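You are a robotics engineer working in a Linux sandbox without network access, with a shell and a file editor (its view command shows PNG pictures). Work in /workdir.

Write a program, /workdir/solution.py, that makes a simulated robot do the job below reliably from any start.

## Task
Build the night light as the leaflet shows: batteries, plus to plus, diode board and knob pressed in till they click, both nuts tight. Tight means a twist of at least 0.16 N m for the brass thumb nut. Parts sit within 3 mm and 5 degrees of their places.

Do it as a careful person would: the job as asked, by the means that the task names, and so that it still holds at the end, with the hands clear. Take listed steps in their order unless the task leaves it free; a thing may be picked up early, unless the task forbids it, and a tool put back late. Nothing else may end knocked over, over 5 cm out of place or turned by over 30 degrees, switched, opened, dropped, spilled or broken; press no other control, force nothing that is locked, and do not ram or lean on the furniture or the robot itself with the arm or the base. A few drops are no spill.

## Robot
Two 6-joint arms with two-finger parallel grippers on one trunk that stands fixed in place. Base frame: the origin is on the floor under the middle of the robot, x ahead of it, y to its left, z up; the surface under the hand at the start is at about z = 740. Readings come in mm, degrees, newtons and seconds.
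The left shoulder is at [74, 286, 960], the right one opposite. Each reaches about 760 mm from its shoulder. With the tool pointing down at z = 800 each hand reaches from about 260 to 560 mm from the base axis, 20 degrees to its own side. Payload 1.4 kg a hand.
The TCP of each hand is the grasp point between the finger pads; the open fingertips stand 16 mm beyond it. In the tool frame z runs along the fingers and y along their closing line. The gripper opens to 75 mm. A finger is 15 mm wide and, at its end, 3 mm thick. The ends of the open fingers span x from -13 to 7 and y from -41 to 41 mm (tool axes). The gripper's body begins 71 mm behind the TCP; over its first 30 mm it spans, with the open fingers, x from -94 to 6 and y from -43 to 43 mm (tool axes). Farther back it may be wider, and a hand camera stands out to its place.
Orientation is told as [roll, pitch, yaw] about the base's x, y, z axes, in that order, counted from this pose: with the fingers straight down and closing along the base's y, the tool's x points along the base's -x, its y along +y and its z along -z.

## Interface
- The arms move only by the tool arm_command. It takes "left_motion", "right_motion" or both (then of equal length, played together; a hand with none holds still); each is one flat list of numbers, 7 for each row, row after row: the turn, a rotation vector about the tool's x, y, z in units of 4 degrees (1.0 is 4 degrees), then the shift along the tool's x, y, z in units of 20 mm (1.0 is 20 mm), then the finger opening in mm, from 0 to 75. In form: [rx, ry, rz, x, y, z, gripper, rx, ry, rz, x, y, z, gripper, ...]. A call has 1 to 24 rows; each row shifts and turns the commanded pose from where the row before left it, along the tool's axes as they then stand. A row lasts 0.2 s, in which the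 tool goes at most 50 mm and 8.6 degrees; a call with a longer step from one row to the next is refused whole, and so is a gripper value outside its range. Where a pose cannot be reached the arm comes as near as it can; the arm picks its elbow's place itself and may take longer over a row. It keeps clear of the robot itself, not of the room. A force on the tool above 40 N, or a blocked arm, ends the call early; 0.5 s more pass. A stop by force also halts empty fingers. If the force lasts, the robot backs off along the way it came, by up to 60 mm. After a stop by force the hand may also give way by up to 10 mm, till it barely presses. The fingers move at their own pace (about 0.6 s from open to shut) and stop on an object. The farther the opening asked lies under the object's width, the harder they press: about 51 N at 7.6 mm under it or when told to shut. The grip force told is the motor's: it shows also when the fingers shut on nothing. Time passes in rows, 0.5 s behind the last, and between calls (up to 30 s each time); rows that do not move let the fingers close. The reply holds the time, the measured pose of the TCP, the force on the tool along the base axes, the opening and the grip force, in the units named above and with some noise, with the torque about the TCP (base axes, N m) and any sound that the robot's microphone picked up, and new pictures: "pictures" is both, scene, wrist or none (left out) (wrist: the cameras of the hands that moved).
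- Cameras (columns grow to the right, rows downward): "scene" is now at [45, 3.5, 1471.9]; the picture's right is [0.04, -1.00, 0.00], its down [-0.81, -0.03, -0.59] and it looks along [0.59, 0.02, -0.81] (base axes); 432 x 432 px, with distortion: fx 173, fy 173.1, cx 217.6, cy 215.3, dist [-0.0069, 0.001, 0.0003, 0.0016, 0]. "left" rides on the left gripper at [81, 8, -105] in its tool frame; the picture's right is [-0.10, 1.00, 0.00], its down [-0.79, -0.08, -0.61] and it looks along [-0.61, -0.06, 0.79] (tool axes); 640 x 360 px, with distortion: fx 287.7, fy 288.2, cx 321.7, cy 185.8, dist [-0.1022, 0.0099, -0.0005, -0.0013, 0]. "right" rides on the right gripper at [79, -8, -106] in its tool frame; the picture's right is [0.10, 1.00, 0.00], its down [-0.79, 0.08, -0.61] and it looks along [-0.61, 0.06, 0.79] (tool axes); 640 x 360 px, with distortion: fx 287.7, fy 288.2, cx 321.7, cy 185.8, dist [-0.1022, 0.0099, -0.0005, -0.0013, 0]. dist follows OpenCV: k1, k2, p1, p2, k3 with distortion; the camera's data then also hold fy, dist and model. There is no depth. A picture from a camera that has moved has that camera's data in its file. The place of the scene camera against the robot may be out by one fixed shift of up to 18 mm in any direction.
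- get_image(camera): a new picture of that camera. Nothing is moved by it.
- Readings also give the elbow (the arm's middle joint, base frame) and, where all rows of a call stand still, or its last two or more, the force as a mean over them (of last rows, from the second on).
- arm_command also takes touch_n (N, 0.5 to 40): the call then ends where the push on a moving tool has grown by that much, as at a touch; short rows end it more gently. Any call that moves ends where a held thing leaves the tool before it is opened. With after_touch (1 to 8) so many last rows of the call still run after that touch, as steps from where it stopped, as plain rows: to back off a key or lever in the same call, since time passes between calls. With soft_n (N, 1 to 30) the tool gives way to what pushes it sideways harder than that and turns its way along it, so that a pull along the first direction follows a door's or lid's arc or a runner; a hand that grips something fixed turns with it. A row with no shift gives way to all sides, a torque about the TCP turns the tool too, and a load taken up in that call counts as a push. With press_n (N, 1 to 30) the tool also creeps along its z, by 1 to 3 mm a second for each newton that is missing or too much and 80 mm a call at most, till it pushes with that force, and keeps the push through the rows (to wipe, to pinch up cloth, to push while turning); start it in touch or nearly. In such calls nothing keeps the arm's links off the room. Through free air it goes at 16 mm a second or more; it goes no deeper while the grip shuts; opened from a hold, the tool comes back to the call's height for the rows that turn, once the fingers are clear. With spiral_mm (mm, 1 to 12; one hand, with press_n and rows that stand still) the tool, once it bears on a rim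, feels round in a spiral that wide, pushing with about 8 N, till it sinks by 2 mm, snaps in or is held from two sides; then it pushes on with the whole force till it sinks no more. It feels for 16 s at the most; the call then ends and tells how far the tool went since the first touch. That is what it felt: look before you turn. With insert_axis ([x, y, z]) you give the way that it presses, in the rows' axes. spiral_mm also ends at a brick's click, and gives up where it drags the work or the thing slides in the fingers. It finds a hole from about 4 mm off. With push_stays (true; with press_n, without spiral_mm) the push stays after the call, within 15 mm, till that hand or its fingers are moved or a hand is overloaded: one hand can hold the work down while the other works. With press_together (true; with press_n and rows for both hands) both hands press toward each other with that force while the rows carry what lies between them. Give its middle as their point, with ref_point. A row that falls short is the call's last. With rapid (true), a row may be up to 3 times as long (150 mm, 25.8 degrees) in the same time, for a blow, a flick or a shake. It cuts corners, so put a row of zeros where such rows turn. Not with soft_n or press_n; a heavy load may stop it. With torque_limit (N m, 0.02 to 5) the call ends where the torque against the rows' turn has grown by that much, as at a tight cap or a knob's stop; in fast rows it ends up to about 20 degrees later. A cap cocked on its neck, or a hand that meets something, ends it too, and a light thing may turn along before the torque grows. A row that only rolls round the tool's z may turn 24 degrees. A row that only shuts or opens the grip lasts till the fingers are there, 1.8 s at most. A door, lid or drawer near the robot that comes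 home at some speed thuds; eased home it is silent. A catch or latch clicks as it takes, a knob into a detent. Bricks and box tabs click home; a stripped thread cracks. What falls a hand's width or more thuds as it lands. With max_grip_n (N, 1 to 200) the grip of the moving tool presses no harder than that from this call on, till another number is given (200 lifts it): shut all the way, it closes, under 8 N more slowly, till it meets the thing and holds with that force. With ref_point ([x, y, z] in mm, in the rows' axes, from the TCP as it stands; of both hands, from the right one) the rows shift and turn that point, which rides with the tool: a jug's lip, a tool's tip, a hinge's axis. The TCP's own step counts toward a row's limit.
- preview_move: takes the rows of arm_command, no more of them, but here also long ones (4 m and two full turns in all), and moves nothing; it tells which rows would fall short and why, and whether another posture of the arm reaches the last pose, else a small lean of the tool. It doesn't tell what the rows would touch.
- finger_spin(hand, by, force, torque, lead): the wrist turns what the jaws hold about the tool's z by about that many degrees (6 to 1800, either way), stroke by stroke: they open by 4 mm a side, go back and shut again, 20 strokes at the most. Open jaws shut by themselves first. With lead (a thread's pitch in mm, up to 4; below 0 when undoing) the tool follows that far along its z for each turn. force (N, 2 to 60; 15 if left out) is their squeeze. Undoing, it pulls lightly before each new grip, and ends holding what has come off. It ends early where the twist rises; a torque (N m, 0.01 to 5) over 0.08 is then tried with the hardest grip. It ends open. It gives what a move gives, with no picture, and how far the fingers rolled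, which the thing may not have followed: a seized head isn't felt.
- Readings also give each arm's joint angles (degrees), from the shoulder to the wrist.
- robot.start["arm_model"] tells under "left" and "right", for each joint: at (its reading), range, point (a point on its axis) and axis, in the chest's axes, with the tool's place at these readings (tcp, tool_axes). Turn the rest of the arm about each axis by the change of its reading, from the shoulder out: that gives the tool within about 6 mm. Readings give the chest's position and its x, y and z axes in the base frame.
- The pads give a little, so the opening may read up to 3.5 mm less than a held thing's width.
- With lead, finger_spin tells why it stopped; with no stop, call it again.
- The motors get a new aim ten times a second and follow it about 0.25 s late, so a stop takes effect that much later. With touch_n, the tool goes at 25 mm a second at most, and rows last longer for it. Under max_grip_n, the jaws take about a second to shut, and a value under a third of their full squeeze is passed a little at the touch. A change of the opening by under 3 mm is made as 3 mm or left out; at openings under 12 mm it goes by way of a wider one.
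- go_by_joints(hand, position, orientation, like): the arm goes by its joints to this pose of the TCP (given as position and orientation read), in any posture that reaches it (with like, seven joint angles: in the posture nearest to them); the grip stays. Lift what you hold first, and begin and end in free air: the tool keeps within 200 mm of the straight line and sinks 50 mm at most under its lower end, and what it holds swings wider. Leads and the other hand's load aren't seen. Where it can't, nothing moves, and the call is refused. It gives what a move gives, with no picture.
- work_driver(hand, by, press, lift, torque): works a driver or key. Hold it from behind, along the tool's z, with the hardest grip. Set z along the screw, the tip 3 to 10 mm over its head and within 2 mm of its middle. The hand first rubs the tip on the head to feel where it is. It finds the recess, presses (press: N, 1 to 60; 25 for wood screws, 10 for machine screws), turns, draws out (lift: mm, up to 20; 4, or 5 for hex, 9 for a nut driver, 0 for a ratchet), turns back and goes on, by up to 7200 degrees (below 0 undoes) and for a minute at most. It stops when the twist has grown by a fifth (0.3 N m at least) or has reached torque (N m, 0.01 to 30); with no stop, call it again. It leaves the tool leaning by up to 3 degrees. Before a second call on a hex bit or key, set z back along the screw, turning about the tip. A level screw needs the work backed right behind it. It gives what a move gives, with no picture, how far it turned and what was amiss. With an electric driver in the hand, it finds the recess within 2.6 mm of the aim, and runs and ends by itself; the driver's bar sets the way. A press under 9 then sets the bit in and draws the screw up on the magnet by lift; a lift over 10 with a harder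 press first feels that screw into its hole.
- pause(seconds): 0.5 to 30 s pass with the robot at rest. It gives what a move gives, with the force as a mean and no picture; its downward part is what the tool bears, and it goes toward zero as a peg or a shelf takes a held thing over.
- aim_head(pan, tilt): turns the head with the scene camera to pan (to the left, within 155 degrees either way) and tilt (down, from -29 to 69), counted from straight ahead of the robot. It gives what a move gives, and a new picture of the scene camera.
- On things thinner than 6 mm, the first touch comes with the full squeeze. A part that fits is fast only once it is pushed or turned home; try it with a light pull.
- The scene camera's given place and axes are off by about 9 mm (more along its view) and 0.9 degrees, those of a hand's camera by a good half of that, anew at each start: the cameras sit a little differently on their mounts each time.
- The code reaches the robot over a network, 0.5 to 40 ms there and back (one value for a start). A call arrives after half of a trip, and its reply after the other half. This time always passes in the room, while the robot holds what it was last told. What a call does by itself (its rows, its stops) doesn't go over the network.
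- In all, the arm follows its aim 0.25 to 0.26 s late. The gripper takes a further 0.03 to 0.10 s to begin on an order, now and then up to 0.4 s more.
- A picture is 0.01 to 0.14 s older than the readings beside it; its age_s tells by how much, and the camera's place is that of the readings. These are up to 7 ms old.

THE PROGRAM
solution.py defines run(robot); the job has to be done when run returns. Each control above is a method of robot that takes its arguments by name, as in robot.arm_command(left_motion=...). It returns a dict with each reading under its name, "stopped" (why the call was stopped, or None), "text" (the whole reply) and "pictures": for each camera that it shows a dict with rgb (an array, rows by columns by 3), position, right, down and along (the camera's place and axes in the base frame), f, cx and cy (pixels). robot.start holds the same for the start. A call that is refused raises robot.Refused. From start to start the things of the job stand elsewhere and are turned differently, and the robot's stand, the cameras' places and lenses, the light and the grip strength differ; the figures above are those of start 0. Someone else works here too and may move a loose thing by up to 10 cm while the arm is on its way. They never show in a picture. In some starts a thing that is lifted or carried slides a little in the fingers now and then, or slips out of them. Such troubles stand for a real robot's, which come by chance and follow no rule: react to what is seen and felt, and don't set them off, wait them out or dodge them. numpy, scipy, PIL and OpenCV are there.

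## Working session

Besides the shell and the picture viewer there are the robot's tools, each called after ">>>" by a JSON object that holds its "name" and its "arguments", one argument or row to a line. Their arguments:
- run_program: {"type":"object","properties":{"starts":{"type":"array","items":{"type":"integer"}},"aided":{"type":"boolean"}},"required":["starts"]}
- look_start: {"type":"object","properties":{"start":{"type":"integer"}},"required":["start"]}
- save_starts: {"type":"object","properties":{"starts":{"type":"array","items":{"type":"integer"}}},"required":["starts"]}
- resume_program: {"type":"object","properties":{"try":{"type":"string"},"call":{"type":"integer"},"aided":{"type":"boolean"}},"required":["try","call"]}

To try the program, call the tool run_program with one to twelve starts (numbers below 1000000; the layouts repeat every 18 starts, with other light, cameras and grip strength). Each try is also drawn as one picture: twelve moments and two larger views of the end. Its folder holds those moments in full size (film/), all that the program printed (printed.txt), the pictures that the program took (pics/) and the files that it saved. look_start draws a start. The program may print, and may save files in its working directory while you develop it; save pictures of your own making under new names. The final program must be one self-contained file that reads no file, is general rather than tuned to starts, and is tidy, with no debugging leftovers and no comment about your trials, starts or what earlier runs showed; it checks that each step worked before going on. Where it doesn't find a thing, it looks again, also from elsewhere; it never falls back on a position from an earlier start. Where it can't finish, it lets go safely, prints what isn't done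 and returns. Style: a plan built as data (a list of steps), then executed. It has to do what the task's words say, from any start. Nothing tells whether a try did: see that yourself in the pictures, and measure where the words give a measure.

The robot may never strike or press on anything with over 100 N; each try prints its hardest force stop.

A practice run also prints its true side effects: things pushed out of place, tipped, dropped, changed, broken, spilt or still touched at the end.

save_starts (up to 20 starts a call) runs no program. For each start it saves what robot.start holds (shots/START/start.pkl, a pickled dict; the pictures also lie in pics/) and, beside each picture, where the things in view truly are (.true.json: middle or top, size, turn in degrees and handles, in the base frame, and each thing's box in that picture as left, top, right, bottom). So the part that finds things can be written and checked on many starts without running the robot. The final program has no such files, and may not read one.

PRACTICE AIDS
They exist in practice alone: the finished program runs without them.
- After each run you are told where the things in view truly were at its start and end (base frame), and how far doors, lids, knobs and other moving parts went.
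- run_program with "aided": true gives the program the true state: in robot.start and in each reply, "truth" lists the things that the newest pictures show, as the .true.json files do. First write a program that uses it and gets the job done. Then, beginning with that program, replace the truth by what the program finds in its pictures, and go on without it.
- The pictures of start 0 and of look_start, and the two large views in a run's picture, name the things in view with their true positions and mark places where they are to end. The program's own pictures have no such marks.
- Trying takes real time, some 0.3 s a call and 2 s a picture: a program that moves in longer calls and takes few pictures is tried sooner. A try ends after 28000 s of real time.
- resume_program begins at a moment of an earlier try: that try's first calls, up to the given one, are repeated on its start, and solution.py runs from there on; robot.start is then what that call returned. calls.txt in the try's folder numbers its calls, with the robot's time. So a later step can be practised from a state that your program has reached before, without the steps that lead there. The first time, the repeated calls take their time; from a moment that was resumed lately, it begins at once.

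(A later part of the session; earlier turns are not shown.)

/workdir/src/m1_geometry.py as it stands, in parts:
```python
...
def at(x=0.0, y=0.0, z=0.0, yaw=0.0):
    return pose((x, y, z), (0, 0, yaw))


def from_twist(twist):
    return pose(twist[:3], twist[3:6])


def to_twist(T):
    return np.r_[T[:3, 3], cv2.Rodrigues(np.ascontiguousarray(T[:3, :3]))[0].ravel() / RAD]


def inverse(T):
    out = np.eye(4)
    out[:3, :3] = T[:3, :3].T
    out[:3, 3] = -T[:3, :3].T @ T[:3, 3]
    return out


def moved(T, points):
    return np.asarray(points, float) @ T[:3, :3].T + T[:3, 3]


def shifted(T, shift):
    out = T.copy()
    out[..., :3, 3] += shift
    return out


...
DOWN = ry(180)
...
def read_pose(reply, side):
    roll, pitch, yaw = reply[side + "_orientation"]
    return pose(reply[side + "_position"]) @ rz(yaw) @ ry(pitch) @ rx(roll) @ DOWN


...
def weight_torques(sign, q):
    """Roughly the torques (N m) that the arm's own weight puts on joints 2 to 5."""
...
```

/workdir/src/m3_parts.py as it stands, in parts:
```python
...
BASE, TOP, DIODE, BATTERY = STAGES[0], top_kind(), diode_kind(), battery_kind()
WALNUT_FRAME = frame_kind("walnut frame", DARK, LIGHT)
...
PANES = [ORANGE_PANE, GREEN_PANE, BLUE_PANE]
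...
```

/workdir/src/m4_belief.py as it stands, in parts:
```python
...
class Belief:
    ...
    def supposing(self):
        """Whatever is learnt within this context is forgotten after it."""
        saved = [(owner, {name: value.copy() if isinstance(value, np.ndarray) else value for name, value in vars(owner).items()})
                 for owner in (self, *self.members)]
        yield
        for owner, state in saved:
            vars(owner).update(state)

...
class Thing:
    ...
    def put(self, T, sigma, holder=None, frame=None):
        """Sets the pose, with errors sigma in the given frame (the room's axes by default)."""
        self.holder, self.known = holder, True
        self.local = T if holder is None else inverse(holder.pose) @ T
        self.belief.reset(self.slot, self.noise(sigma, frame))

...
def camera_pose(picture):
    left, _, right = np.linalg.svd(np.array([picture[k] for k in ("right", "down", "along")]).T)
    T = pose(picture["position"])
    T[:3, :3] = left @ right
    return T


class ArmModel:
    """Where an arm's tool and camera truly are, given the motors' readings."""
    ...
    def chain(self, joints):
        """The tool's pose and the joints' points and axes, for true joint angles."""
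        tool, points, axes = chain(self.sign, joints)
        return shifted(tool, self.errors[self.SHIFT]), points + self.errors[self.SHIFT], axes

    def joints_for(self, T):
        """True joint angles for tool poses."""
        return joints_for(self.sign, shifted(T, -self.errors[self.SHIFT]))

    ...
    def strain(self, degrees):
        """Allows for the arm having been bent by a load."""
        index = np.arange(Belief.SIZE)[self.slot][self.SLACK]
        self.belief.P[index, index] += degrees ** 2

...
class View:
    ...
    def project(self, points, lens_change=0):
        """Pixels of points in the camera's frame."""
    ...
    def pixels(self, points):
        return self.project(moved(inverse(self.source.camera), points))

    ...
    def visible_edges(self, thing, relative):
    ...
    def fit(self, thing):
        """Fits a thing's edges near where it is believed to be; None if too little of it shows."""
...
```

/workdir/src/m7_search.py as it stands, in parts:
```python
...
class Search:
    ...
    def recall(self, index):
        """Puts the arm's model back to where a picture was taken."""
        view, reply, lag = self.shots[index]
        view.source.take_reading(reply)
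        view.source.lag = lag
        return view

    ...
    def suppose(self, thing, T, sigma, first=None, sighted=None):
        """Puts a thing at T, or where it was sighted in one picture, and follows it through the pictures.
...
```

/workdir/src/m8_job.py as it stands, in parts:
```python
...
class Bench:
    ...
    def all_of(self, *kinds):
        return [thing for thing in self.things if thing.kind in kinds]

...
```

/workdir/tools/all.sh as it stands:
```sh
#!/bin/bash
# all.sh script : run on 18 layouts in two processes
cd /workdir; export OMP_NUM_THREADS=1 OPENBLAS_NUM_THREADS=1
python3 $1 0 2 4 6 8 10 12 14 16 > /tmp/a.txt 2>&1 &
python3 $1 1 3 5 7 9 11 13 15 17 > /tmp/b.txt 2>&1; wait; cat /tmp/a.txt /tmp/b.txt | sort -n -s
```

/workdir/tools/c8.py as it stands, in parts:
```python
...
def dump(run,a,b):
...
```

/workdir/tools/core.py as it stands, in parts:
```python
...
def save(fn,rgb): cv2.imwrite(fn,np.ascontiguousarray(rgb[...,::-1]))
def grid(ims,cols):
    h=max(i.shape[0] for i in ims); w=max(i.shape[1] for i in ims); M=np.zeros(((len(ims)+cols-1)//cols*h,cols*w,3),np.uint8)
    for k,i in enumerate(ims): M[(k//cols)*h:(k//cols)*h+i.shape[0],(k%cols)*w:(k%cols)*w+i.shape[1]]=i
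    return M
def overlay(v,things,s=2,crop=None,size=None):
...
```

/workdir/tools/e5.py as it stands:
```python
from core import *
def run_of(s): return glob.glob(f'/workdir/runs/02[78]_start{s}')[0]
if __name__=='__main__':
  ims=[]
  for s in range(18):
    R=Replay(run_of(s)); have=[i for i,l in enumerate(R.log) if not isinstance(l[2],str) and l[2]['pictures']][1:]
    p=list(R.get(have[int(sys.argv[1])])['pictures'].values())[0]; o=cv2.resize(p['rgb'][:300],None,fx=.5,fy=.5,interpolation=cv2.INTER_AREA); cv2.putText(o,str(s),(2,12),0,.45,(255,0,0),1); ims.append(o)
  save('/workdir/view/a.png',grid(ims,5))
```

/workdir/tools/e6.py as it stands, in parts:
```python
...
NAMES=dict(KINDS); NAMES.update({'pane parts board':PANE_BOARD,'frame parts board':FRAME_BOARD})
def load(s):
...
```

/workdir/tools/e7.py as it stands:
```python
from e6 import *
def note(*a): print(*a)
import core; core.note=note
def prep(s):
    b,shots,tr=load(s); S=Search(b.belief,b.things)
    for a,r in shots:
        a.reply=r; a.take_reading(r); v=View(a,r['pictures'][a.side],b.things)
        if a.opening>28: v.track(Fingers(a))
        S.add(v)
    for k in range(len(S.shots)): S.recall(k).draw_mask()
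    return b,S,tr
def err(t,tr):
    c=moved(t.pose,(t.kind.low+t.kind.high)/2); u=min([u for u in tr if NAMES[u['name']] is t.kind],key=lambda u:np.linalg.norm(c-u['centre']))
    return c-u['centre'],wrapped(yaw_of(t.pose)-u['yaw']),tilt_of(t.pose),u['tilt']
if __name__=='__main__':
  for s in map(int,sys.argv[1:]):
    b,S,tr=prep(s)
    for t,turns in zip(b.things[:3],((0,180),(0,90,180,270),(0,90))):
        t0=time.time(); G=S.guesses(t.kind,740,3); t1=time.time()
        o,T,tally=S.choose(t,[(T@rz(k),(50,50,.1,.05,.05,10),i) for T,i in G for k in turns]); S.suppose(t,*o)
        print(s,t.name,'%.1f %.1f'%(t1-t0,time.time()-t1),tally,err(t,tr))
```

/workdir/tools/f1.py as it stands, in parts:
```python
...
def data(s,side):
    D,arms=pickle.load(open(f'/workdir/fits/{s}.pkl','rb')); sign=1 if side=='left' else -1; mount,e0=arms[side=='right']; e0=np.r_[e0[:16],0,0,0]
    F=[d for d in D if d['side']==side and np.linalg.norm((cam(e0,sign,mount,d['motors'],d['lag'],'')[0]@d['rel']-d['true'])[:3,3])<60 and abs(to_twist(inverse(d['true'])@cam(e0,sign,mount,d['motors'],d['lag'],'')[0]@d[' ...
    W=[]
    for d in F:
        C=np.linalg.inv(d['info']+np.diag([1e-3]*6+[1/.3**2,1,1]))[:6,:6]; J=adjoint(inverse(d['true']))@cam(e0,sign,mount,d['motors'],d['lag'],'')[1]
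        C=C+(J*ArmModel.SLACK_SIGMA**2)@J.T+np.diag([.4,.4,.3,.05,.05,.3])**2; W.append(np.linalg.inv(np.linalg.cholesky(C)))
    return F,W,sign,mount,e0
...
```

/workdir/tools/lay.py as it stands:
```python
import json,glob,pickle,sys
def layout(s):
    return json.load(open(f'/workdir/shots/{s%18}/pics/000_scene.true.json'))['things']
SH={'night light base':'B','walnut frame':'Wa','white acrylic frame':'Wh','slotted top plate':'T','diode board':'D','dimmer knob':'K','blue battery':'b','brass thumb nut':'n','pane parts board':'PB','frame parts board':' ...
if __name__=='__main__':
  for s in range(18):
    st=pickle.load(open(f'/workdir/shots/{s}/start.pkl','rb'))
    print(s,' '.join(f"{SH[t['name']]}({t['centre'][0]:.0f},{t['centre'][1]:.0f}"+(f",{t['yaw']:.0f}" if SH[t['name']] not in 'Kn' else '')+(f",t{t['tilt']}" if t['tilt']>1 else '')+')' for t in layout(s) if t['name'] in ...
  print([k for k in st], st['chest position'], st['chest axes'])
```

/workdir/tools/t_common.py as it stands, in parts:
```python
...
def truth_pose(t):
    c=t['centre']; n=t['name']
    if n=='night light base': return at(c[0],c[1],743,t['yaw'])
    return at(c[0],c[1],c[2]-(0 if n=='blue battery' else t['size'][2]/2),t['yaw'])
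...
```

View /workdir/view/a.png

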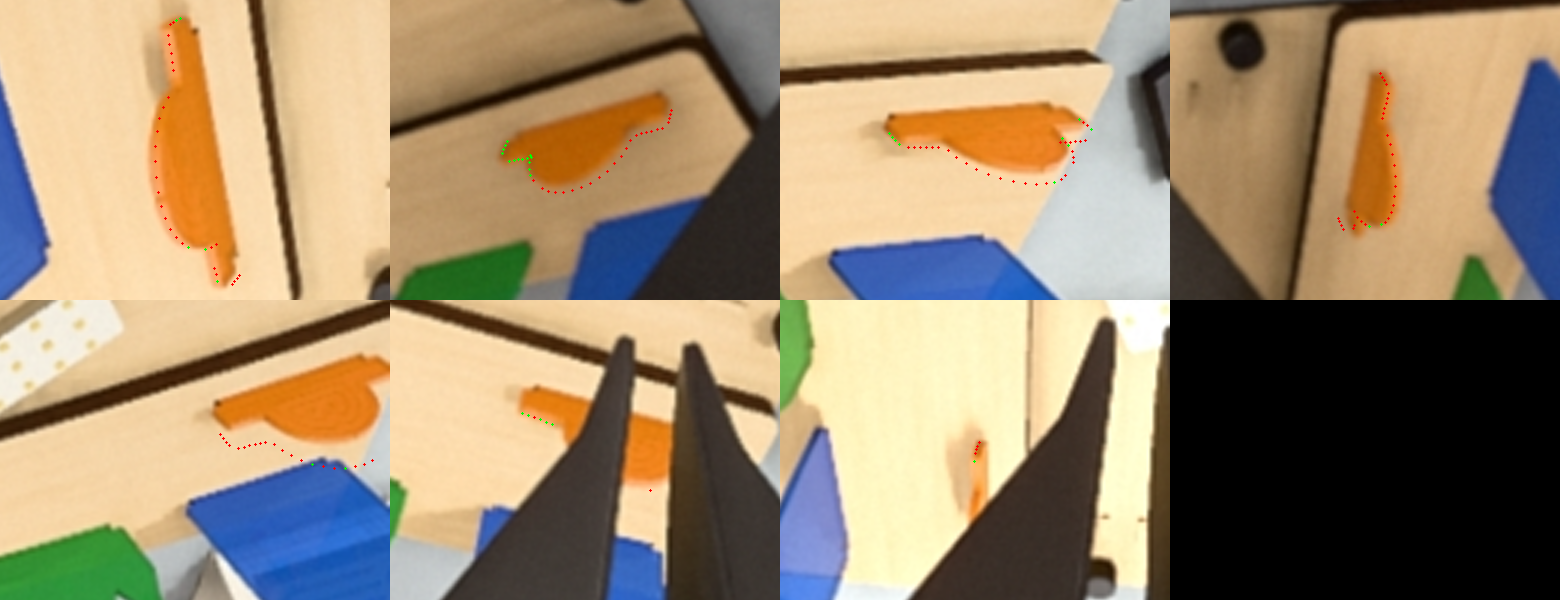

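```bash
cd /workdir; cat > tools/f5.py <<'E'
from e7 import *
core.note=lambda *a:None
for s in map(int,sys.argv[1:]):
    b,S,tr=prep(s)
    for t in b.things[:3]:
        u=[u for u in tr if NAMES[u['name']] is t.kind][0]; S.suppose(t,truth_pose(u),(2,2,.1,.05,.05,.5))
    line=''
    for k in range(len(S.shots)):
        v=S.recall(k); a=v.source; a.errors[a.SLACK]=0; t=max(b.things[:3],key=v.prominence)
        with b.belief.supposing():
            a.strain(1.); f=v.fit(t)
        if not f or f.count<40: line+='    -    '; continue
        e=v.visible_edges(t,f.relative); d=v.project(moved(f.relative,e[:,:3]))-v.pixels(moved(t.pose,e[:,:3])); line+=' %4.1f/%.2f'%(np.linalg.norm(d,axis=1).mean(),v.picture['age_s'])
    print(s,line)
E
python3 tools/f5.py 7 0 12 10 14 1
```

```text
7   1.7/0.03  1.2/0.04  1.1/0.04  0.6/0.02  0.1/0.02  2.1/0.02  0.7/0.03  0.8/0.02  7.2/0.04    -      2.9/0.04  1.2/0.02  1.5/0.03  2.0/0.04  1.3/0.04  0.8/0.01
0   0.9/0.03  2.9/0.05  0.7/0.03  1.4/0.04  0.7/0.03  2.9/0.05  1.1/0.05  0.7/0.04  3.1/0.04    -      2.5/0.04  1.1/0.05  0.7/0.03  1.7/0.05  1.7/0.04  1.5/0.04
12   0.6/0.11  1.4/0.09  4.6/0.12  0.8/0.10  0.2/0.11  0.7/0.09  0.8/0.11  0.9/0.11  2.2/0.11    -      1.6/0.10  1.9/0.09  2.3/0.09  0.7/0.11  2.4/0.09  1.3/0.09
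10   2.3/0.04  1.1/0.05  1.7/0.03  2.0/0.03  1.1/0.03  0.4/0.03  1.8/0.04  5.5/0.04  2.5/0.03  1.9/0.06  1.4/0.03  1.1/0.03  1.6/0.04  1.9/0.04  0.8/0.05  0.8/0.05
14   2.3/0.04  2.4/0.04  1.5/0.02  1.1/0.04  0.7/0.03  1.0/0.03  1.7/0.04  0.9/0.04  2.7/0.04    -      2.3/0.05  0.3/0.03  1.0/0.02  0.6/0.04  1.8/0.02  0.5/0.05
1   1.0/0.04  1.1/0.04  1.0/0.02  1.5/0.04  0.6/0.05  1.0/0.05  1.5/0.04  1.1/0.04  2.6/0.03    -      1.7/0.03  0.7/0.03  1.3/0.05  1.4/0.04  2.4/0.03  0.7/0.04
```

```bash
cd /workdir; cat > tools/f6.py <<'E'
from e6 import *
O=[(230, 430, 25, 75), (400, 480, 90, 32), (400, 400, 10, 8), (460, 300, 90, 8), (460, 300, -90, 8), (380, 110, -90, 8), (380, 120, -15, 8), (230, 130, -20, 8)]
for s in (7,10,12):
    b,shots,tr=load(s)
    for k,(a,r) in enumerate(shots):
        x,y,yaw,_=O[k%8]; q=joints_for(a.sign,at(x,a.sign*y,950,a.sign*yaw)@DOWN); m=joints_for(a.sign,read_pose(r,a.side))
        p=r['pictures'][a.side]; M=inverse(read_pose(r,a.side))@camera_pose(p)
        print(s,k,m.round(1),(m-q).round(1),to_twist(inverse(a.mount)@M).round(1),r['time_s'])
E
python3 tools/f6.py
```

```text
7 0 [-35.3  -3.5 113.8  68.6  90.5 -10.1] [ 0.  -0.7 -0.3 -0.   0.5  0.2] [ 0.1 -0.1 -0.2 -0.   0.  -0.1] 7.0
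7 1 [-33.2  30.4  72.   76.6  89.5  56.2] [ 0.2 -0.4 -0.2 -0.4 -0.5 -0.4] [-0.   0.  -0.5  0.   0.  -0.1] 9.8
7 2 [-15.6  28.2  75.5  75.8  89.7  -5.7] [ 0.  -0.3 -0.2 -0.1 -0.3 -0.1] [-0.  -0.1 -0.1 -0.   0.   0. ] 14.2
7 3 [-6.1 28.5 74.2 76.2 90.  83.4] [ 0.2 -1.1  0.1 -0.2 -0.  -0.3] [ 0.1 -0.5 -0.4 -0.  -0.   0. ] 17.5
7 4 [  6.4  29.2  73.3  76.7  90.1 -83.8] [ 0.2 -0.4 -0.7  0.3  0.1 -0. ] [ 0.5  0.3 -0.2 -0.   0.1  0. ] 23.6
7 5 [ 36.6  27.7  76.1  75.4  89.5 -53.4] [ 0.4 -0.4 -0.2 -0.2 -0.5  0.4] [ 0.4  0.  -0.2  0.   0.   0. ] 26.2
7 6 [27.6 30.4 71.4 77.1 89.9 12.7] [-0.3 -1.   0.2 -0.3 -0.1 -0.2] [-0.1  0.4 -0.3 -0.   0.  -0. ] 29.4
7 7 [ 41.2   1.3 108.7  68.8  89.8  21.5] [ 0.  -1.  -0.3  0.1 -0.2  0.3] [-0.1  0.3 -0.1 -0.   0.1 -0. ] 31.7
7 8 [-35.3  -3.1 113.8  69.   90.3 -10. ] [-0.  -0.3 -0.4  0.3  0.3  0.3] [-0.1  0.2 -0.2  0.1  0.1  0. ] 37.8
7 9 [-33.1  30.2  72.3  77.1  89.7  56.5] [ 0.3 -0.5  0.1  0.1 -0.3 -0.1] [-0.   0.6  0.2  0.   0.   0. ] 40.6
7 10 [-15.5  28.2  75.5  75.2  90.2  -5.7] [ 0.1 -0.3 -0.2 -0.6  0.2 -0.1] [ 0.   0.3 -0.2  0.   0.1 -0. ] 45.0
7 11 [-6.  28.8 73.7 76.7 89.6 83.8] [ 0.3 -0.8 -0.4  0.3 -0.4  0.1] [ 0.3  0.6 -0.1  0.   0.  -0. ] 48.3
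7 12 [  6.4  29.1  73.2  75.9  90.3 -84. ] [ 0.1 -0.4 -0.9 -0.5  0.3 -0.3] [ 1.   0.1 -0.2  0.   0.  -0. ] 54.4
7 13 [ 36.8  28.1  75.2  75.5  89.5 -53.3] [ 0.6  0.1 -1.1 -0.1 -0.5  0.5] [ 0.7  0.2 -0.   0.1  0.1 -0.1] 57.0
7 14 [27.7 30.5 71.  77.5 90.5 12.7] [-0.2 -1.  -0.2  0.1  0.5 -0.2] [ 0.4  0.1 -0.3  0.1  0.   0. ] 59.9
7 15 [ 41.2   1.3 108.9  68.3  89.7  21.9] [ 0.  -1.1 -0.1 -0.3 -0.3  0.7] [ 0.3  0.  -0.3  0.   0.1 -0.1] 62.3
10 0 [-35.9  -3.9 113.9  68.5  89.8 -10.6] [-0.6 -1.1 -0.2 -0.2 -0.2 -0.4] [-0.1  0.1  0.4  0.   0.  -0. ] 9.5
10 1 [-33.1  30.2  72.6  76.5  89.6  56.5] [ 0.3 -0.6  0.4 -0.5 -0.4 -0.1] [-0.3  0.3  0.7  0.   0.  -0. ] 12.3
10 2 [-15.7  28.3  75.7  75.4  90.3  -5.5] [ 0.  -0.2  0.  -0.5  0.3  0.2] [-0.2 -0.1  0.2 -0.  -0.1  0. ] 16.6
10 3 [-5.8 29.  73.  77.2 89.7 83.9] [ 0.4 -0.5 -1.1  0.8 -0.3  0.1] [-0.2  0.2  0.3  0.1 -0.  -0. ] 20.0
10 4 [  6.5  28.9  74.2  75.9  90.3 -84. ] [ 0.2 -0.6  0.1 -0.5  0.3 -0.3] [-0.3 -0.5  0.3  0.   0.1  0. ] 26.0
10 5 [ 36.6  27.5  76.   75.5  89.3 -53.6] [ 0.4 -0.5 -0.3 -0.2 -0.7  0.2] [-0.4 -0.2 -0.2  0.1  0.1  0. ] 28.6
10 6 [27.9 30.8 70.6 77.7 90.4 13. ] [ 0.1 -0.7 -0.6  0.3  0.4  0.2] [ 0.2 -0.2  0.2 -0.1  0.  -0. ] 31.3
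10 7 [ 41.1   1.6 108.1  68.8  89.6  21.5] [-0.1 -0.7 -1.   0.2 -0.4  0.3] [-0.1 -0.6  0.1 -0.   0.1  0.1] 33.7
10 8 [-35.6  -3.2 113.9  69.   89.5 -10.5] [-0.3 -0.4 -0.3  0.4 -0.5 -0.2] [ 0.2  0.3  0.1  0.1 -0.1  0. ] 39.7
10 9 [-33.3  29.9  72.6  76.9  90.1  56.3] [ 0.1 -0.9  0.4 -0.1  0.1 -0.3] [ 0.6 -0.3 -0.4  0.1 -0.   0.1] 42.3
10 10 [-15.5  28.5  74.9  75.7  90.   -5.3] [ 0.2  0.  -0.7 -0.1  0.   0.4] [ 0.4  0.2 -0.2  0.   0.   0. ] 46.6
10 11 [-5.9 29.1 73.3 76.8 90.1 83.9] [ 0.4 -0.5 -0.8  0.4  0.1  0.2] [ 0.6 -0.4 -0.5  0.1  0.   0.1] 50.0
10 12 [  6.3  29.2  73.7  76.3  89.9 -84. ] [ 0.1 -0.4 -0.4 -0.1 -0.1 -0.2] [-0.3 -0.1  0.   0.1 -0.  -0. ] 56.0
10 13 [ 36.8  27.7  76.2  75.1  90.2 -53.4] [ 0.6 -0.4 -0.1 -0.6  0.2  0.4] [-0.5 -0.2 -0.1  0.1 -0.1 -0. ] 58.5
10 14 [27.7 30.6 70.8 77.7 89.6 12.7] [-0.1 -0.8 -0.3  0.3 -0.4 -0.1] [ 0.  -0.2 -0.   0.  -0.  -0. ] 61.5
10 15 [ 41.1   1.6 108.3  68.8  90.   21.2] [-0.1 -0.8 -0.8  0.2 -0.  -0. ] [-0.  -0.2  0.   0.  -0.  -0. ] 63.8
12 0 [-35.5  -3.8 114.   68.6  90.7 -10.7] [-0.2 -1.  -0.1 -0.1  0.7 -0.4] [ 0.1 -0.3  0.  -0.   0.1 -0. ] 10.7
12 1 [-33.1  30.3  72.1  76.9  89.5  56.8] [ 0.3 -0.5 -0.2 -0.1 -0.5  0.2] [ 0.6 -0.5 -0.2 -0.  -0.  -0.1] 13.4
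12 2 [-15.6  28.8  75.   75.7  90.1  -5.7] [ 0.1  0.3 -0.7 -0.2  0.1  0. ] [ 0.4 -0.1  0.2  0.   0.  -0. ] 17.8
12 3 [-6.1 29.1 73.9 76.5 89.8 83.7] [ 0.2 -0.4 -0.2  0.1 -0.2  0. ] [ 0.4 -0.7 -0.2 -0.   0.  -0. ] 21.2
12 4 [  6.6  28.9  73.6  76.3  90.2 -84. ] [ 0.3 -0.6 -0.5 -0.   0.2 -0.3] [ 0.4 -0.1  0.3 -0.   0.  -0. ] 27.5
12 5 [ 36.5  27.3  76.4  75.2  89.4 -53.6] [ 0.4 -0.8  0.1 -0.4 -0.6  0.3] [ 0.7  0.1 -0.1 -0.  -0.  -0.1] 30.0
12 6 [27.5 30.4 71.  77.3 90.3 12.7] [-0.3 -1.  -0.2 -0.1  0.3 -0.1] [ 0.3 -0.1 -0.  -0.   0.  -0.1] 33.0
12 7 [ 41.3   2.  108.3  68.7  89.4  21.6] [ 0.1 -0.4 -0.7  0.1 -0.6  0.4] [ 0.  -0.1  0.  -0.1  0.  -0. ] 35.4
12 8 [-35.6  -3.4 113.8  68.1  90.  -10.4] [-0.3 -0.7 -0.3 -0.5  0.  -0.1] [-0.6 -0.1 -0.1  0.1  0.1 -0. ] 41.4
12 9 [-33.2  30.1  71.9  76.6  89.7  56.2] [ 0.2 -0.6 -0.3 -0.4 -0.3 -0.4] [-1.   0.1 -0.  -0.   0.1 -0. ] 44.2
12 10 [-15.4  28.2  75.8  75.4  90.1  -5.5] [ 0.3 -0.3  0.1 -0.4  0.1  0.2] [-0.3  0.  -0.  -0.   0.  -0.1] 48.6
12 11 [-5.9 28.6 73.8 76.4 90.  83.9] [ 0.3 -0.9 -0.2  0.1 -0.   0.1] [-0.8  0.3  0.3  0.1  0.1 -0.1] 52.0
12 12 [  6.6  28.9  73.7  76.3  89.9 -83.7] [ 0.3 -0.6 -0.4 -0.1 -0.1  0. ] [ 0.4  0.   0.2 -0.   0.1 -0.1] 58.0
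12 13 [ 36.6  28.   76.   75.4  90.3 -53.6] [ 0.4 -0.1 -0.3 -0.2  0.3  0.2] [ 0.2  0.4  0.2 -0.   0.   0. ] 60.6
12 14 [27.6 30.9 70.4 77.6 89.8 12.9] [-0.2 -0.6 -0.7  0.2 -0.2  0.1] [-0.2 -0.1 -0.   0.   0.1  0. ] 63.7
12 15 [ 41.1   1.8 108.4  68.9  89.7  21.7] [-0.1 -0.6 -0.6  0.3 -0.3  0.5] [ 0.1 -0.3  0.   0.1  0.  -0. ] 66.0
```

```bash
cd /workdir; cat > tools/f5.py <<'E'
from e7 import *
core.note=lambda *a:None
ims=[]
for s,ks in ((7,(8,10)),(10,(7,0))):
    b,S,tr=prep(s)
    for t in b.things[:3]+b.all_of(*PANES):
        u=[u for u in tr if NAMES[u['name']] is t.kind][0]
        if t.kind in PANES: t.put(truth_pose(u),np.ones(6)); print(u['name'],u['centre'],u['size'],u['yaw'],u['tilt'])
        else: S.suppose(t,truth_pose(u),(2,2,.1,.05,.05,.5))
    for k in ks:
        v=S.recall(k); a=v.source; a.errors[a.SLACK]=0; ims.append(overlay(v,[t for t in b.things if t.known],1.25)); print(a.errors)
save('/workdir/view/a.png',grid(ims,2))
E
python3 tools/f5.py
```

```text
orange acrylic pane [523.0, -79.0, 775.0] [92.0, 4.0, 59.0] -90.0 0
green acrylic pane [598.0, -207.0, 793.0] [92.0, 4.0, 94.0] -90.0 0
blue acrylic pane [598.0, -79.0, 810.0] [92.0, 4.0, 128.0] -90.0 0
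[ 0.08 -0.56  0.05  0.06 -0.99  1.73  0.02  0.1   0.8   0.51 -2.1  -0.15 -2.66  0.15 -0.01 -0.64 -0.06  0.06 -1.05  0.    0.    0.    0.    0.    0.    2.9  -4.16  0.39]
[ 0.08 -0.56  0.05  0.06 -0.99  1.73  0.02  0.1   0.8   0.51 -2.1  -0.15 -2.66  0.15 -0.01 -0.64 -0.06  0.06 -1.05  0.    0.    0.    0.    0.    0.    2.9  -4.16  0.39]
orange acrylic pane [523.0, -229.0, 775.0] [92.0, 4.0, 59.0] -90.0 0
green acrylic pane [598.0, -357.0, 793.0] [92.0, 4.0, 94.0] -90.0 0
blue acrylic pane [598.0, -229.0, 810.0] [92.0, 4.0, 128.0] -90.0 0
[ 0.28 -0.29 -0.08 -2.04 -0.53  0.87  0.02  0.09  0.82  0.5   2.4   0.53 -4.06 -0.12  0.25 -0.16 -0.66  1.11 -0.22  0.    0.    0.    0.    0.    0.   -6.5   3.79  3.34]
[ 0.28 -0.29 -0.08 -2.04 -0.53  0.87  0.02  0.09  0.82  0.5   2.4   0.53 -4.06 -0.12  0.25 -0.16 -0.66  1.11 -0.22  0.    0.    0.    0.    0.    0.   -6.5   3.79  3.34]
```

View /workdir/view/a.png

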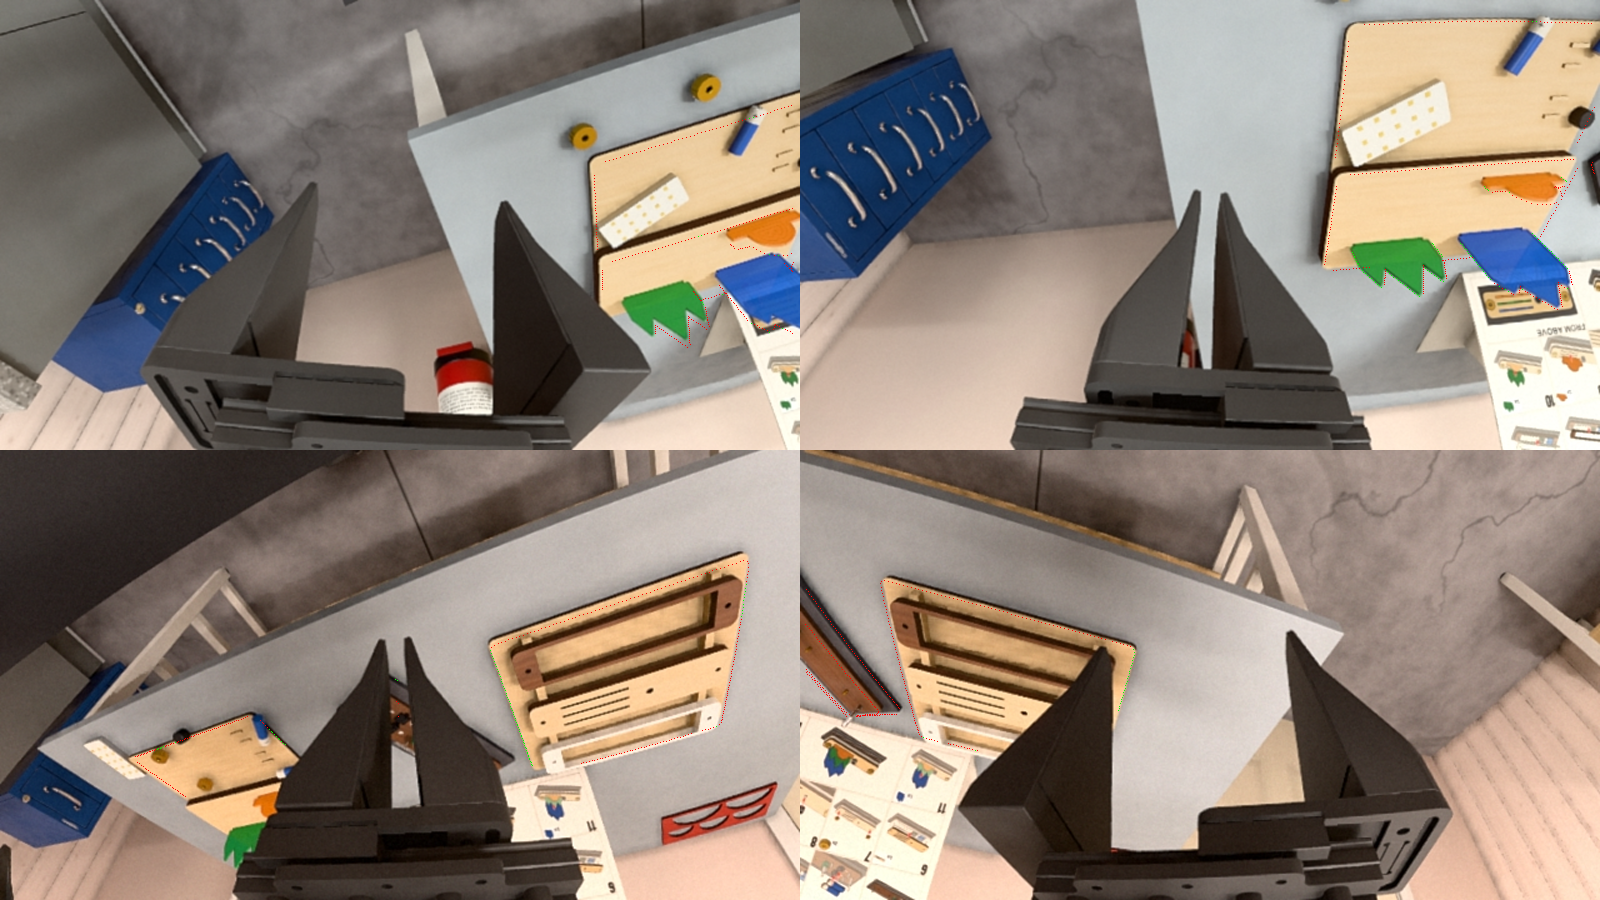

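```bash
cd /workdir; cat > tools/f7.py <<'E'
from e7 import *
core.note=lambda *a:None
for s in map(int,sys.argv[1:]):
    b,S,tr=prep(s); out=[]; big=b.things[:3]+b.all_of(TOP,WALNUT_FRAME)
    tru={t:[u for u in tr if NAMES[u['name']] is t.kind][0] for t in big}
    big=[t for t in big if tru[t]['tilt']<1]
    for t in b.things[3:9]:
        u=[u for u in tr if NAMES[u['name']] is t.kind][0]; t.put(truth_pose(u),np.ones(6))
    for t in big: S.suppose(t,truth_pose(tru[t]),(1,1,.3,.05,.05,.5))
    for k in range(len(S.shots)):
        v=S.recall(k); a=v.source
        for t in big:
            with b.belief.supposing():
                a.strain(.6); f=v.fit(t)
            if f and f.share>.75 and f.count>50:
                out.append(dict(k=k%8,side=a.side,name=t.name,rel=f.relative,info=f.information,lens=f.lens,motors=a.motors,lag=a.lag,true=t.pose,share=f.share,count=f.count))
    pickle.dump((out,[(a.mount,a.errors) for a in b.arms]),open(f'/workdir/fits/{s}.pkl','wb')); print(s,len(out),flush=True)
E
tools/all.sh tools/f7.py | tr '\n' ' '
cat > tools/f8.py <<'E'
from core import *
from scipy.optimize import least_squares
SIG=np.r_[ArmModel.SIGMA[:16],[30]*3]; M0=np.r_[0,-.55,0,0,0,0,.05,.1,.8,.5,[0]*9]
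def cam(e,sign,mount,m,lag,sl):
    q=m+e[:6]-ArmModel.BACKLASH*lag+sl; q[1:5]+=e[6:10]*weight_torques(sign,m)
    return shifted(chain(sign,q)[0],e[16:19])@mount@from_twist(e[10:16])
R=[]
for s in range(18):
  D,arms=pickle.load(open(f'/workdir/fits/{s}.pkl','rb'))
  for (mount,e0),side,sign in zip(arms,('left','right'),(1,-1)):
    F=[d for d in D if d['side']==side]; e0=np.r_[e0[:16],e0[25:28]]
    W=[np.linalg.inv(np.linalg.cholesky(np.linalg.inv(d['info']+np.diag([1e-3]*6+[1/.2**2,4,4]))[:6,:6]+np.diag([.3,.3,.3,.05,.05,.1])**2)) for d in F]
    def res(x):
        e,sl=x[:19],x[19:].reshape(8,6)
        r=[w@to_twist(inverse(d['true'])@cam(e,sign,mount,d['motors'],d['lag'],sl[d['k']])@d['rel']) for d,w in zip(F,W)]
        return np.r_[np.concatenate(r),(e-M0)/SIG,(e[10:13]-e0[10:13])/[.5,.5,1],(sl/[.15,.1,.15,.3,.25,.25]).ravel()]
    o=least_squares(res,np.r_[e0,np.zeros(48)],loss='soft_l1',f_scale=2.5,max_nfev=8); sl=o.x[19:].reshape(8,6)
    have=[any(d['k']==k for d in F) for k in range(8)]; sl[~np.array(have)]=np.nan
    lag=np.array([([d['lag'] for d in F if d['k']==k] or [np.zeros(6)])[0] for k in range(8)])
    R.append((s,sign,o.x[:19],sl,lag)); print(s,side[0],'%3.0f'%o.cost,'pitch',sl[:,1:4].sum(1).round(1),'j5',sl[:,4].round(1),flush=True)
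pickle.dump(R,open('/workdir/fits/all.pkl','wb'))
for sign in (1,-1):
    A=np.array([r[3] for r in R if r[1]==sign]); print(np.c_[np.nanmean(A,0),np.nanstd(A,0),np.mean([r[4] for r in R if r[1]==sign],0)])
E
OMP_NUM_THREADS=1 python3 tools/f8.py
```

```text
0 43 1 36 2 35 3 37 4 34 5 32 6 43 7 39 8 35 9 40 10 39 11 44 12 36 13 34 14 31 15 36 16 28 17 36 0 l  27 pitch [-0.1 -0.3 -0.  -0.  -0.   0.3 -0.1  0.4] j5 [-0.1 -0.1 -0.1 -0.  -0.1  0.   0.4  0.2]
0 r  21 pitch [-0.2  nan -0.1 -0.2  0.   0.2 -0.   0.2] j5 [-0.2  nan -0.4 -0.1  0.   0.1  0.4  0.3]
1 l  26 pitch [-0.  -0.  -0.1 -0.1  0.1  0.  -0.1  0.1] j5 [-0.1 -0.1 -0.2 -0.1 -0.1  0.1  0.1  0.4]
1 r  13 pitch [-0.   nan  0.1 -0.1 -0.   0.1 -0.2  0.1] j5 [-0.3  nan -0.3 -0.1  0.   0.2  0.3  0.2]
2 l  21 pitch [ 0.1 -0.2 -0.1 -0.1  0.1  0.2 -0.2  0.2] j5 [-0.5 -0.3 -0.3  0.1 -0.1  0.3  0.5  0.5]
2 r  13 pitch [-0.2  nan -0.1 -0.  -0.1  0.1  0.   0.2] j5 [-0.3  nan -0.3 -0.1  0.   0.1  0.3  0.2]
3 l  29 pitch [-0.1 -0.2 -0.1 -0.   0.   0.2 -0.1  0.2] j5 [-0.3 -0.3 -0.1  0.1 -0.1  0.1  0.3  0.3]
3 r  11 pitch [-0.2 -0.2  0.1 -0.1  0.   0.2 -0.1  0.2] j5 [-0.1 -0.1 -0.1 -0.1 -0.  -0.   0.2  0.2]
4 l  25 pitch [ 0.2  0.  -0.  -0.1 -0.1  0.1 -0.1  0.1] j5 [-0.2 -0.1 -0.4 -0.2  0.   0.2  0.5  0.3]
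4 r  16 pitch [ 0.1  nan -0.1 -0.1  0.   0.1 -0.2  0.3] j5 [-0.1  nan -0.2 -0.  -0.1  0.1  0.1  0.2]
5 l  14 pitch [-0.1 -0.1 -0.   0.1 -0.1  0.  -0.   0.2] j5 [-0.2 -0.2 -0.1 -0.1 -0.   0.1  0.3  0.2]
5 r  10 pitch [-0.2  nan -0.  -0.   0.1  0.3 -0.2  0.2] j5 [-0.3  nan -0.3 -0.   0.   0.1  0.3  0.2]
6 l  46 pitch [-0.  -0.1 -0.1 -0.  -0.1  0.1 -0.   0.3] j5 [-0.2 -0.2 -0.2 -0.  -0.1 -0.   0.4  0.4]
6 r  14 pitch [-0.1 -0.1  0.1 -0.1 -0.1  0.2 -0.2  0.3] j5 [-0.2 -0.1 -0.2  0.  -0.1  0.1  0.3  0.2]
7 l  21 pitch [ 0.1 -0.1  0.  -0.1 -0.1  0.2 -0.1  0.1] j5 [-0.3 -0.2 -0.3  0.   0.   0.1  0.2  0.4]
7 r  14 pitch [-0.2  nan -0.1 -0.1 -0.1  0.2 -0.   0.3] j5 [-0.7  nan -0.3 -0.  -0.1  0.3  0.2  0.4]
8 l  24 pitch [ 0.1 -0.1  0.  -0.1 -0.   0.1 -0.1  0.1] j5 [-0.3 -0.1 -0.3  0.  -0.   0.   0.3  0.3]
8 r  17 pitch [-0.2  nan -0.1  0.  -0.1  0.   0.   0.3] j5 [-0.1  nan -0.5  0.  -0.1  0.2  0.2  0.1]
9 l  15 pitch [-0.  -0.1 -0.   0.   0.   0.  -0.   0.1] j5 [-0.2 -0.1 -0.1 -0.  -0.1  0.   0.2  0.3]
9 r  10 pitch [-0.1  nan -0.1 -0.1  0.   0.2 -0.   0.2] j5 [ 0.1  nan -0.2 -0.1 -0.1 -0.1  0.2  0.2]
10 l  31 pitch [ 0.1  nan -0.1 -0.  -0.   0.1 -0.1  0.1] j5 [-0.5  nan -0.3 -0.1 -0.1  0.2  0.2  0.5]
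10 r  14 pitch [-0.2 -0.2  0.  -0.1  0.1  0.2 -0.1  0.2] j5 [-0.  -0.1 -0.2 -0.  -0.1  0.   0.2  0.2]
11 l  43 pitch [ 0.1 -0.1  0.1 -0.2  0.1  0.2 -0.2  0.1] j5 [ 0.  -0.1 -0.1  0.  -0.1 -0.   0.2  0.1]
11 r  10 pitch [-0.2  nan -0.  -0.  -0.   0.1 -0.   0.2] j5 [-0.1  nan -0.2 -0.1 -0.   0.1  0.2  0.2]
12 l  24 pitch [ 0.1 -0.1 -0.1 -0.   0.   0.  -0.1  0.1] j5 [-0.3 -0.2 -0.2 -0.1  0.   0.2  0.2  0.4]
12 r  18 pitch [ 0.1  nan -0.1  0.1 -0.  -0.  -0.2  0.2] j5 [-0.2  nan -0.1  0.1 -0.   0.   0.1  0.1]
13 l  67 pitch [ 0.2  nan  0.1 -0.1  0.1 -0.  -0.4  0.1] j5 [-0.2  nan -0.4 -0.   0.  -0.   0.3  0.4]
13 r  23 pitch [ 0.  -0.1  0.2 -0.1  0.   0.  -0.2  0.2] j5 [-0.6 -0.  -0.1 -0.1 -0.   0.1  0.4  0.3]
14 l  62 pitch [-0.1 -0.1 -0.1 -0.   0.   0.1 -0.   0.1] j5 [-0.4 -0.5 -0.1  0.  -0.   0.1  0.4  0.4]
14 r  10 pitch [ 0.   nan -0.  -0.  -0.  -0.  -0.1  0.1] j5 [-0.3  nan -0.2 -0.   0.1  0.1  0.2  0.2]
15 l  10 pitch [ 0.1 -0.2  0.   0.  -0.   0.1 -0.3  0.2] j5 [-0.  -0.1 -0.2 -0.1 -0.  -0.   0.2  0.2]
15 r  25 pitch [-0.1  nan -0.1 -0.  -0.   0.2 -0.1  0.2] j5 [-0.   nan -0.3 -0.1 -0.  -0.   0.2  0.2]
16 l  23 pitch [-0.1 -0.1 -0.1 -0.1 -0.2  0.2  0.   0.3] j5 [-0.4 -0.2 -0.2  0.  -0.1  0.1  0.3  0.5]
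16 r  14 pitch [-0.3  nan -0.1  0.  -0.1  0.1 -0.   0.3] j5 [-0.4  nan -0.1 -0.1  0.   0.1  0.2  0.2]
17 l  63 pitch [ 0.  -0.1 -0.1 -0.1 -0.2  0.1 -0.1  0.4] j5 [-0.3  0.  -0.3 -0.3  0.   0.1  0.4  0.4]
17 r  20 pitch [-0.  -0.2 -0.1 -0.1 -0.   0.1 -0.1  0.3] j5 [-0.1 -0.1 -0.3 -0.  -0.1  0.1  0.3  0.3]
[[-0.08  0.   -0.01  0.03 -0.25  0.15  0.04  0.01  0.04  0.08  0.13  0.07 -1.   -1.    1.   -1.    0.22 -0.78]
 [ 0.04 -0.01 -0.03 -0.08 -0.16 -0.06  0.03  0.03  0.04  0.07  0.12  0.08  0.89  0.89 -0.89  0.89 -0.56  0.89]
 [-0.    0.   -0.01 -0.02 -0.21  0.09  0.04  0.02  0.04  0.06  0.1   0.11  1.   -0.95  1.   -0.88  0.21 -1.  ]
 [ 0.   -0.02 -0.02 -0.01 -0.04 -0.08  0.04  0.03  0.04  0.07  0.09  0.08  1.    0.75 -1.    1.    0.24  1.  ]
 [ 0.01 -0.01 -0.01  0.   -0.05  0.04  0.04  0.03  0.05  0.06  0.06  0.06  1.    0.42 -0.12 -0.42  0.08 -1.  ]
 [ 0.03  0.04  0.05  0.02  0.08 -0.08  0.03  0.02  0.03  0.06  0.08  0.05  1.   -1.    1.   -1.    0.03  1.  ]
 [-0.02 -0.01 -0.04 -0.06  0.29 -0.03  0.04  0.02  0.05  0.05  0.11  0.06 -1.    1.   -1.    1.    0.41  1.  ]
 [ 0.02  0.02  0.05  0.11  0.35 -0.02  0.03  0.02  0.04  0.07  0.1   0.05  1.   -1.    1.   -1.   -0.11  1.  ]]
[[-0.1  -0.01 -0.04 -0.07 -0.23  0.16  0.05  0.01  0.03  0.08  0.2   0.1  -0.78 -1.    1.   -1.    0.21 -0.22]
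 [ 0.08 -0.01 -0.03 -0.11 -0.09 -0.09  0.03  0.01  0.01  0.02  0.04  0.06  0.28  0.28 -0.28  0.28  0.17  0.28]
 [-0.01 -0.02 -0.03  0.03 -0.24  0.08  0.04  0.02  0.03  0.06  0.11  0.07  1.   -1.    1.   -1.   -0.15 -1.  ]
 [ 0.03  0.   -0.01 -0.06 -0.05 -0.07  0.03  0.01  0.02  0.04  0.05  0.09  1.    0.45 -1.    1.    0.56  1.  ]
 [ 0.04 -0.    0.   -0.01 -0.03  0.01  0.05  0.02  0.03  0.07  0.05  0.05  1.    0.45  0.05 -0.81 -0.45 -1.  ]
 [ 0.04  0.03  0.06  0.05  0.09 -0.11  0.03  0.02  0.03  0.07  0.08  0.05  1.   -1.    1.   -1.    0.61  1.  ]
 [-0.05 -0.01 -0.04 -0.04  0.24 -0.05  0.04  0.02  0.04  0.04  0.07  0.08 -1.    1.   -1.    1.    0.16  1.  ]
 [ 0.03  0.03  0.06  0.12  0.22  0.    0.02  0.01  0.03  0.05  0.07  0.06  1.   -1.    1.   -1.   -0.05  1.  ]]
```

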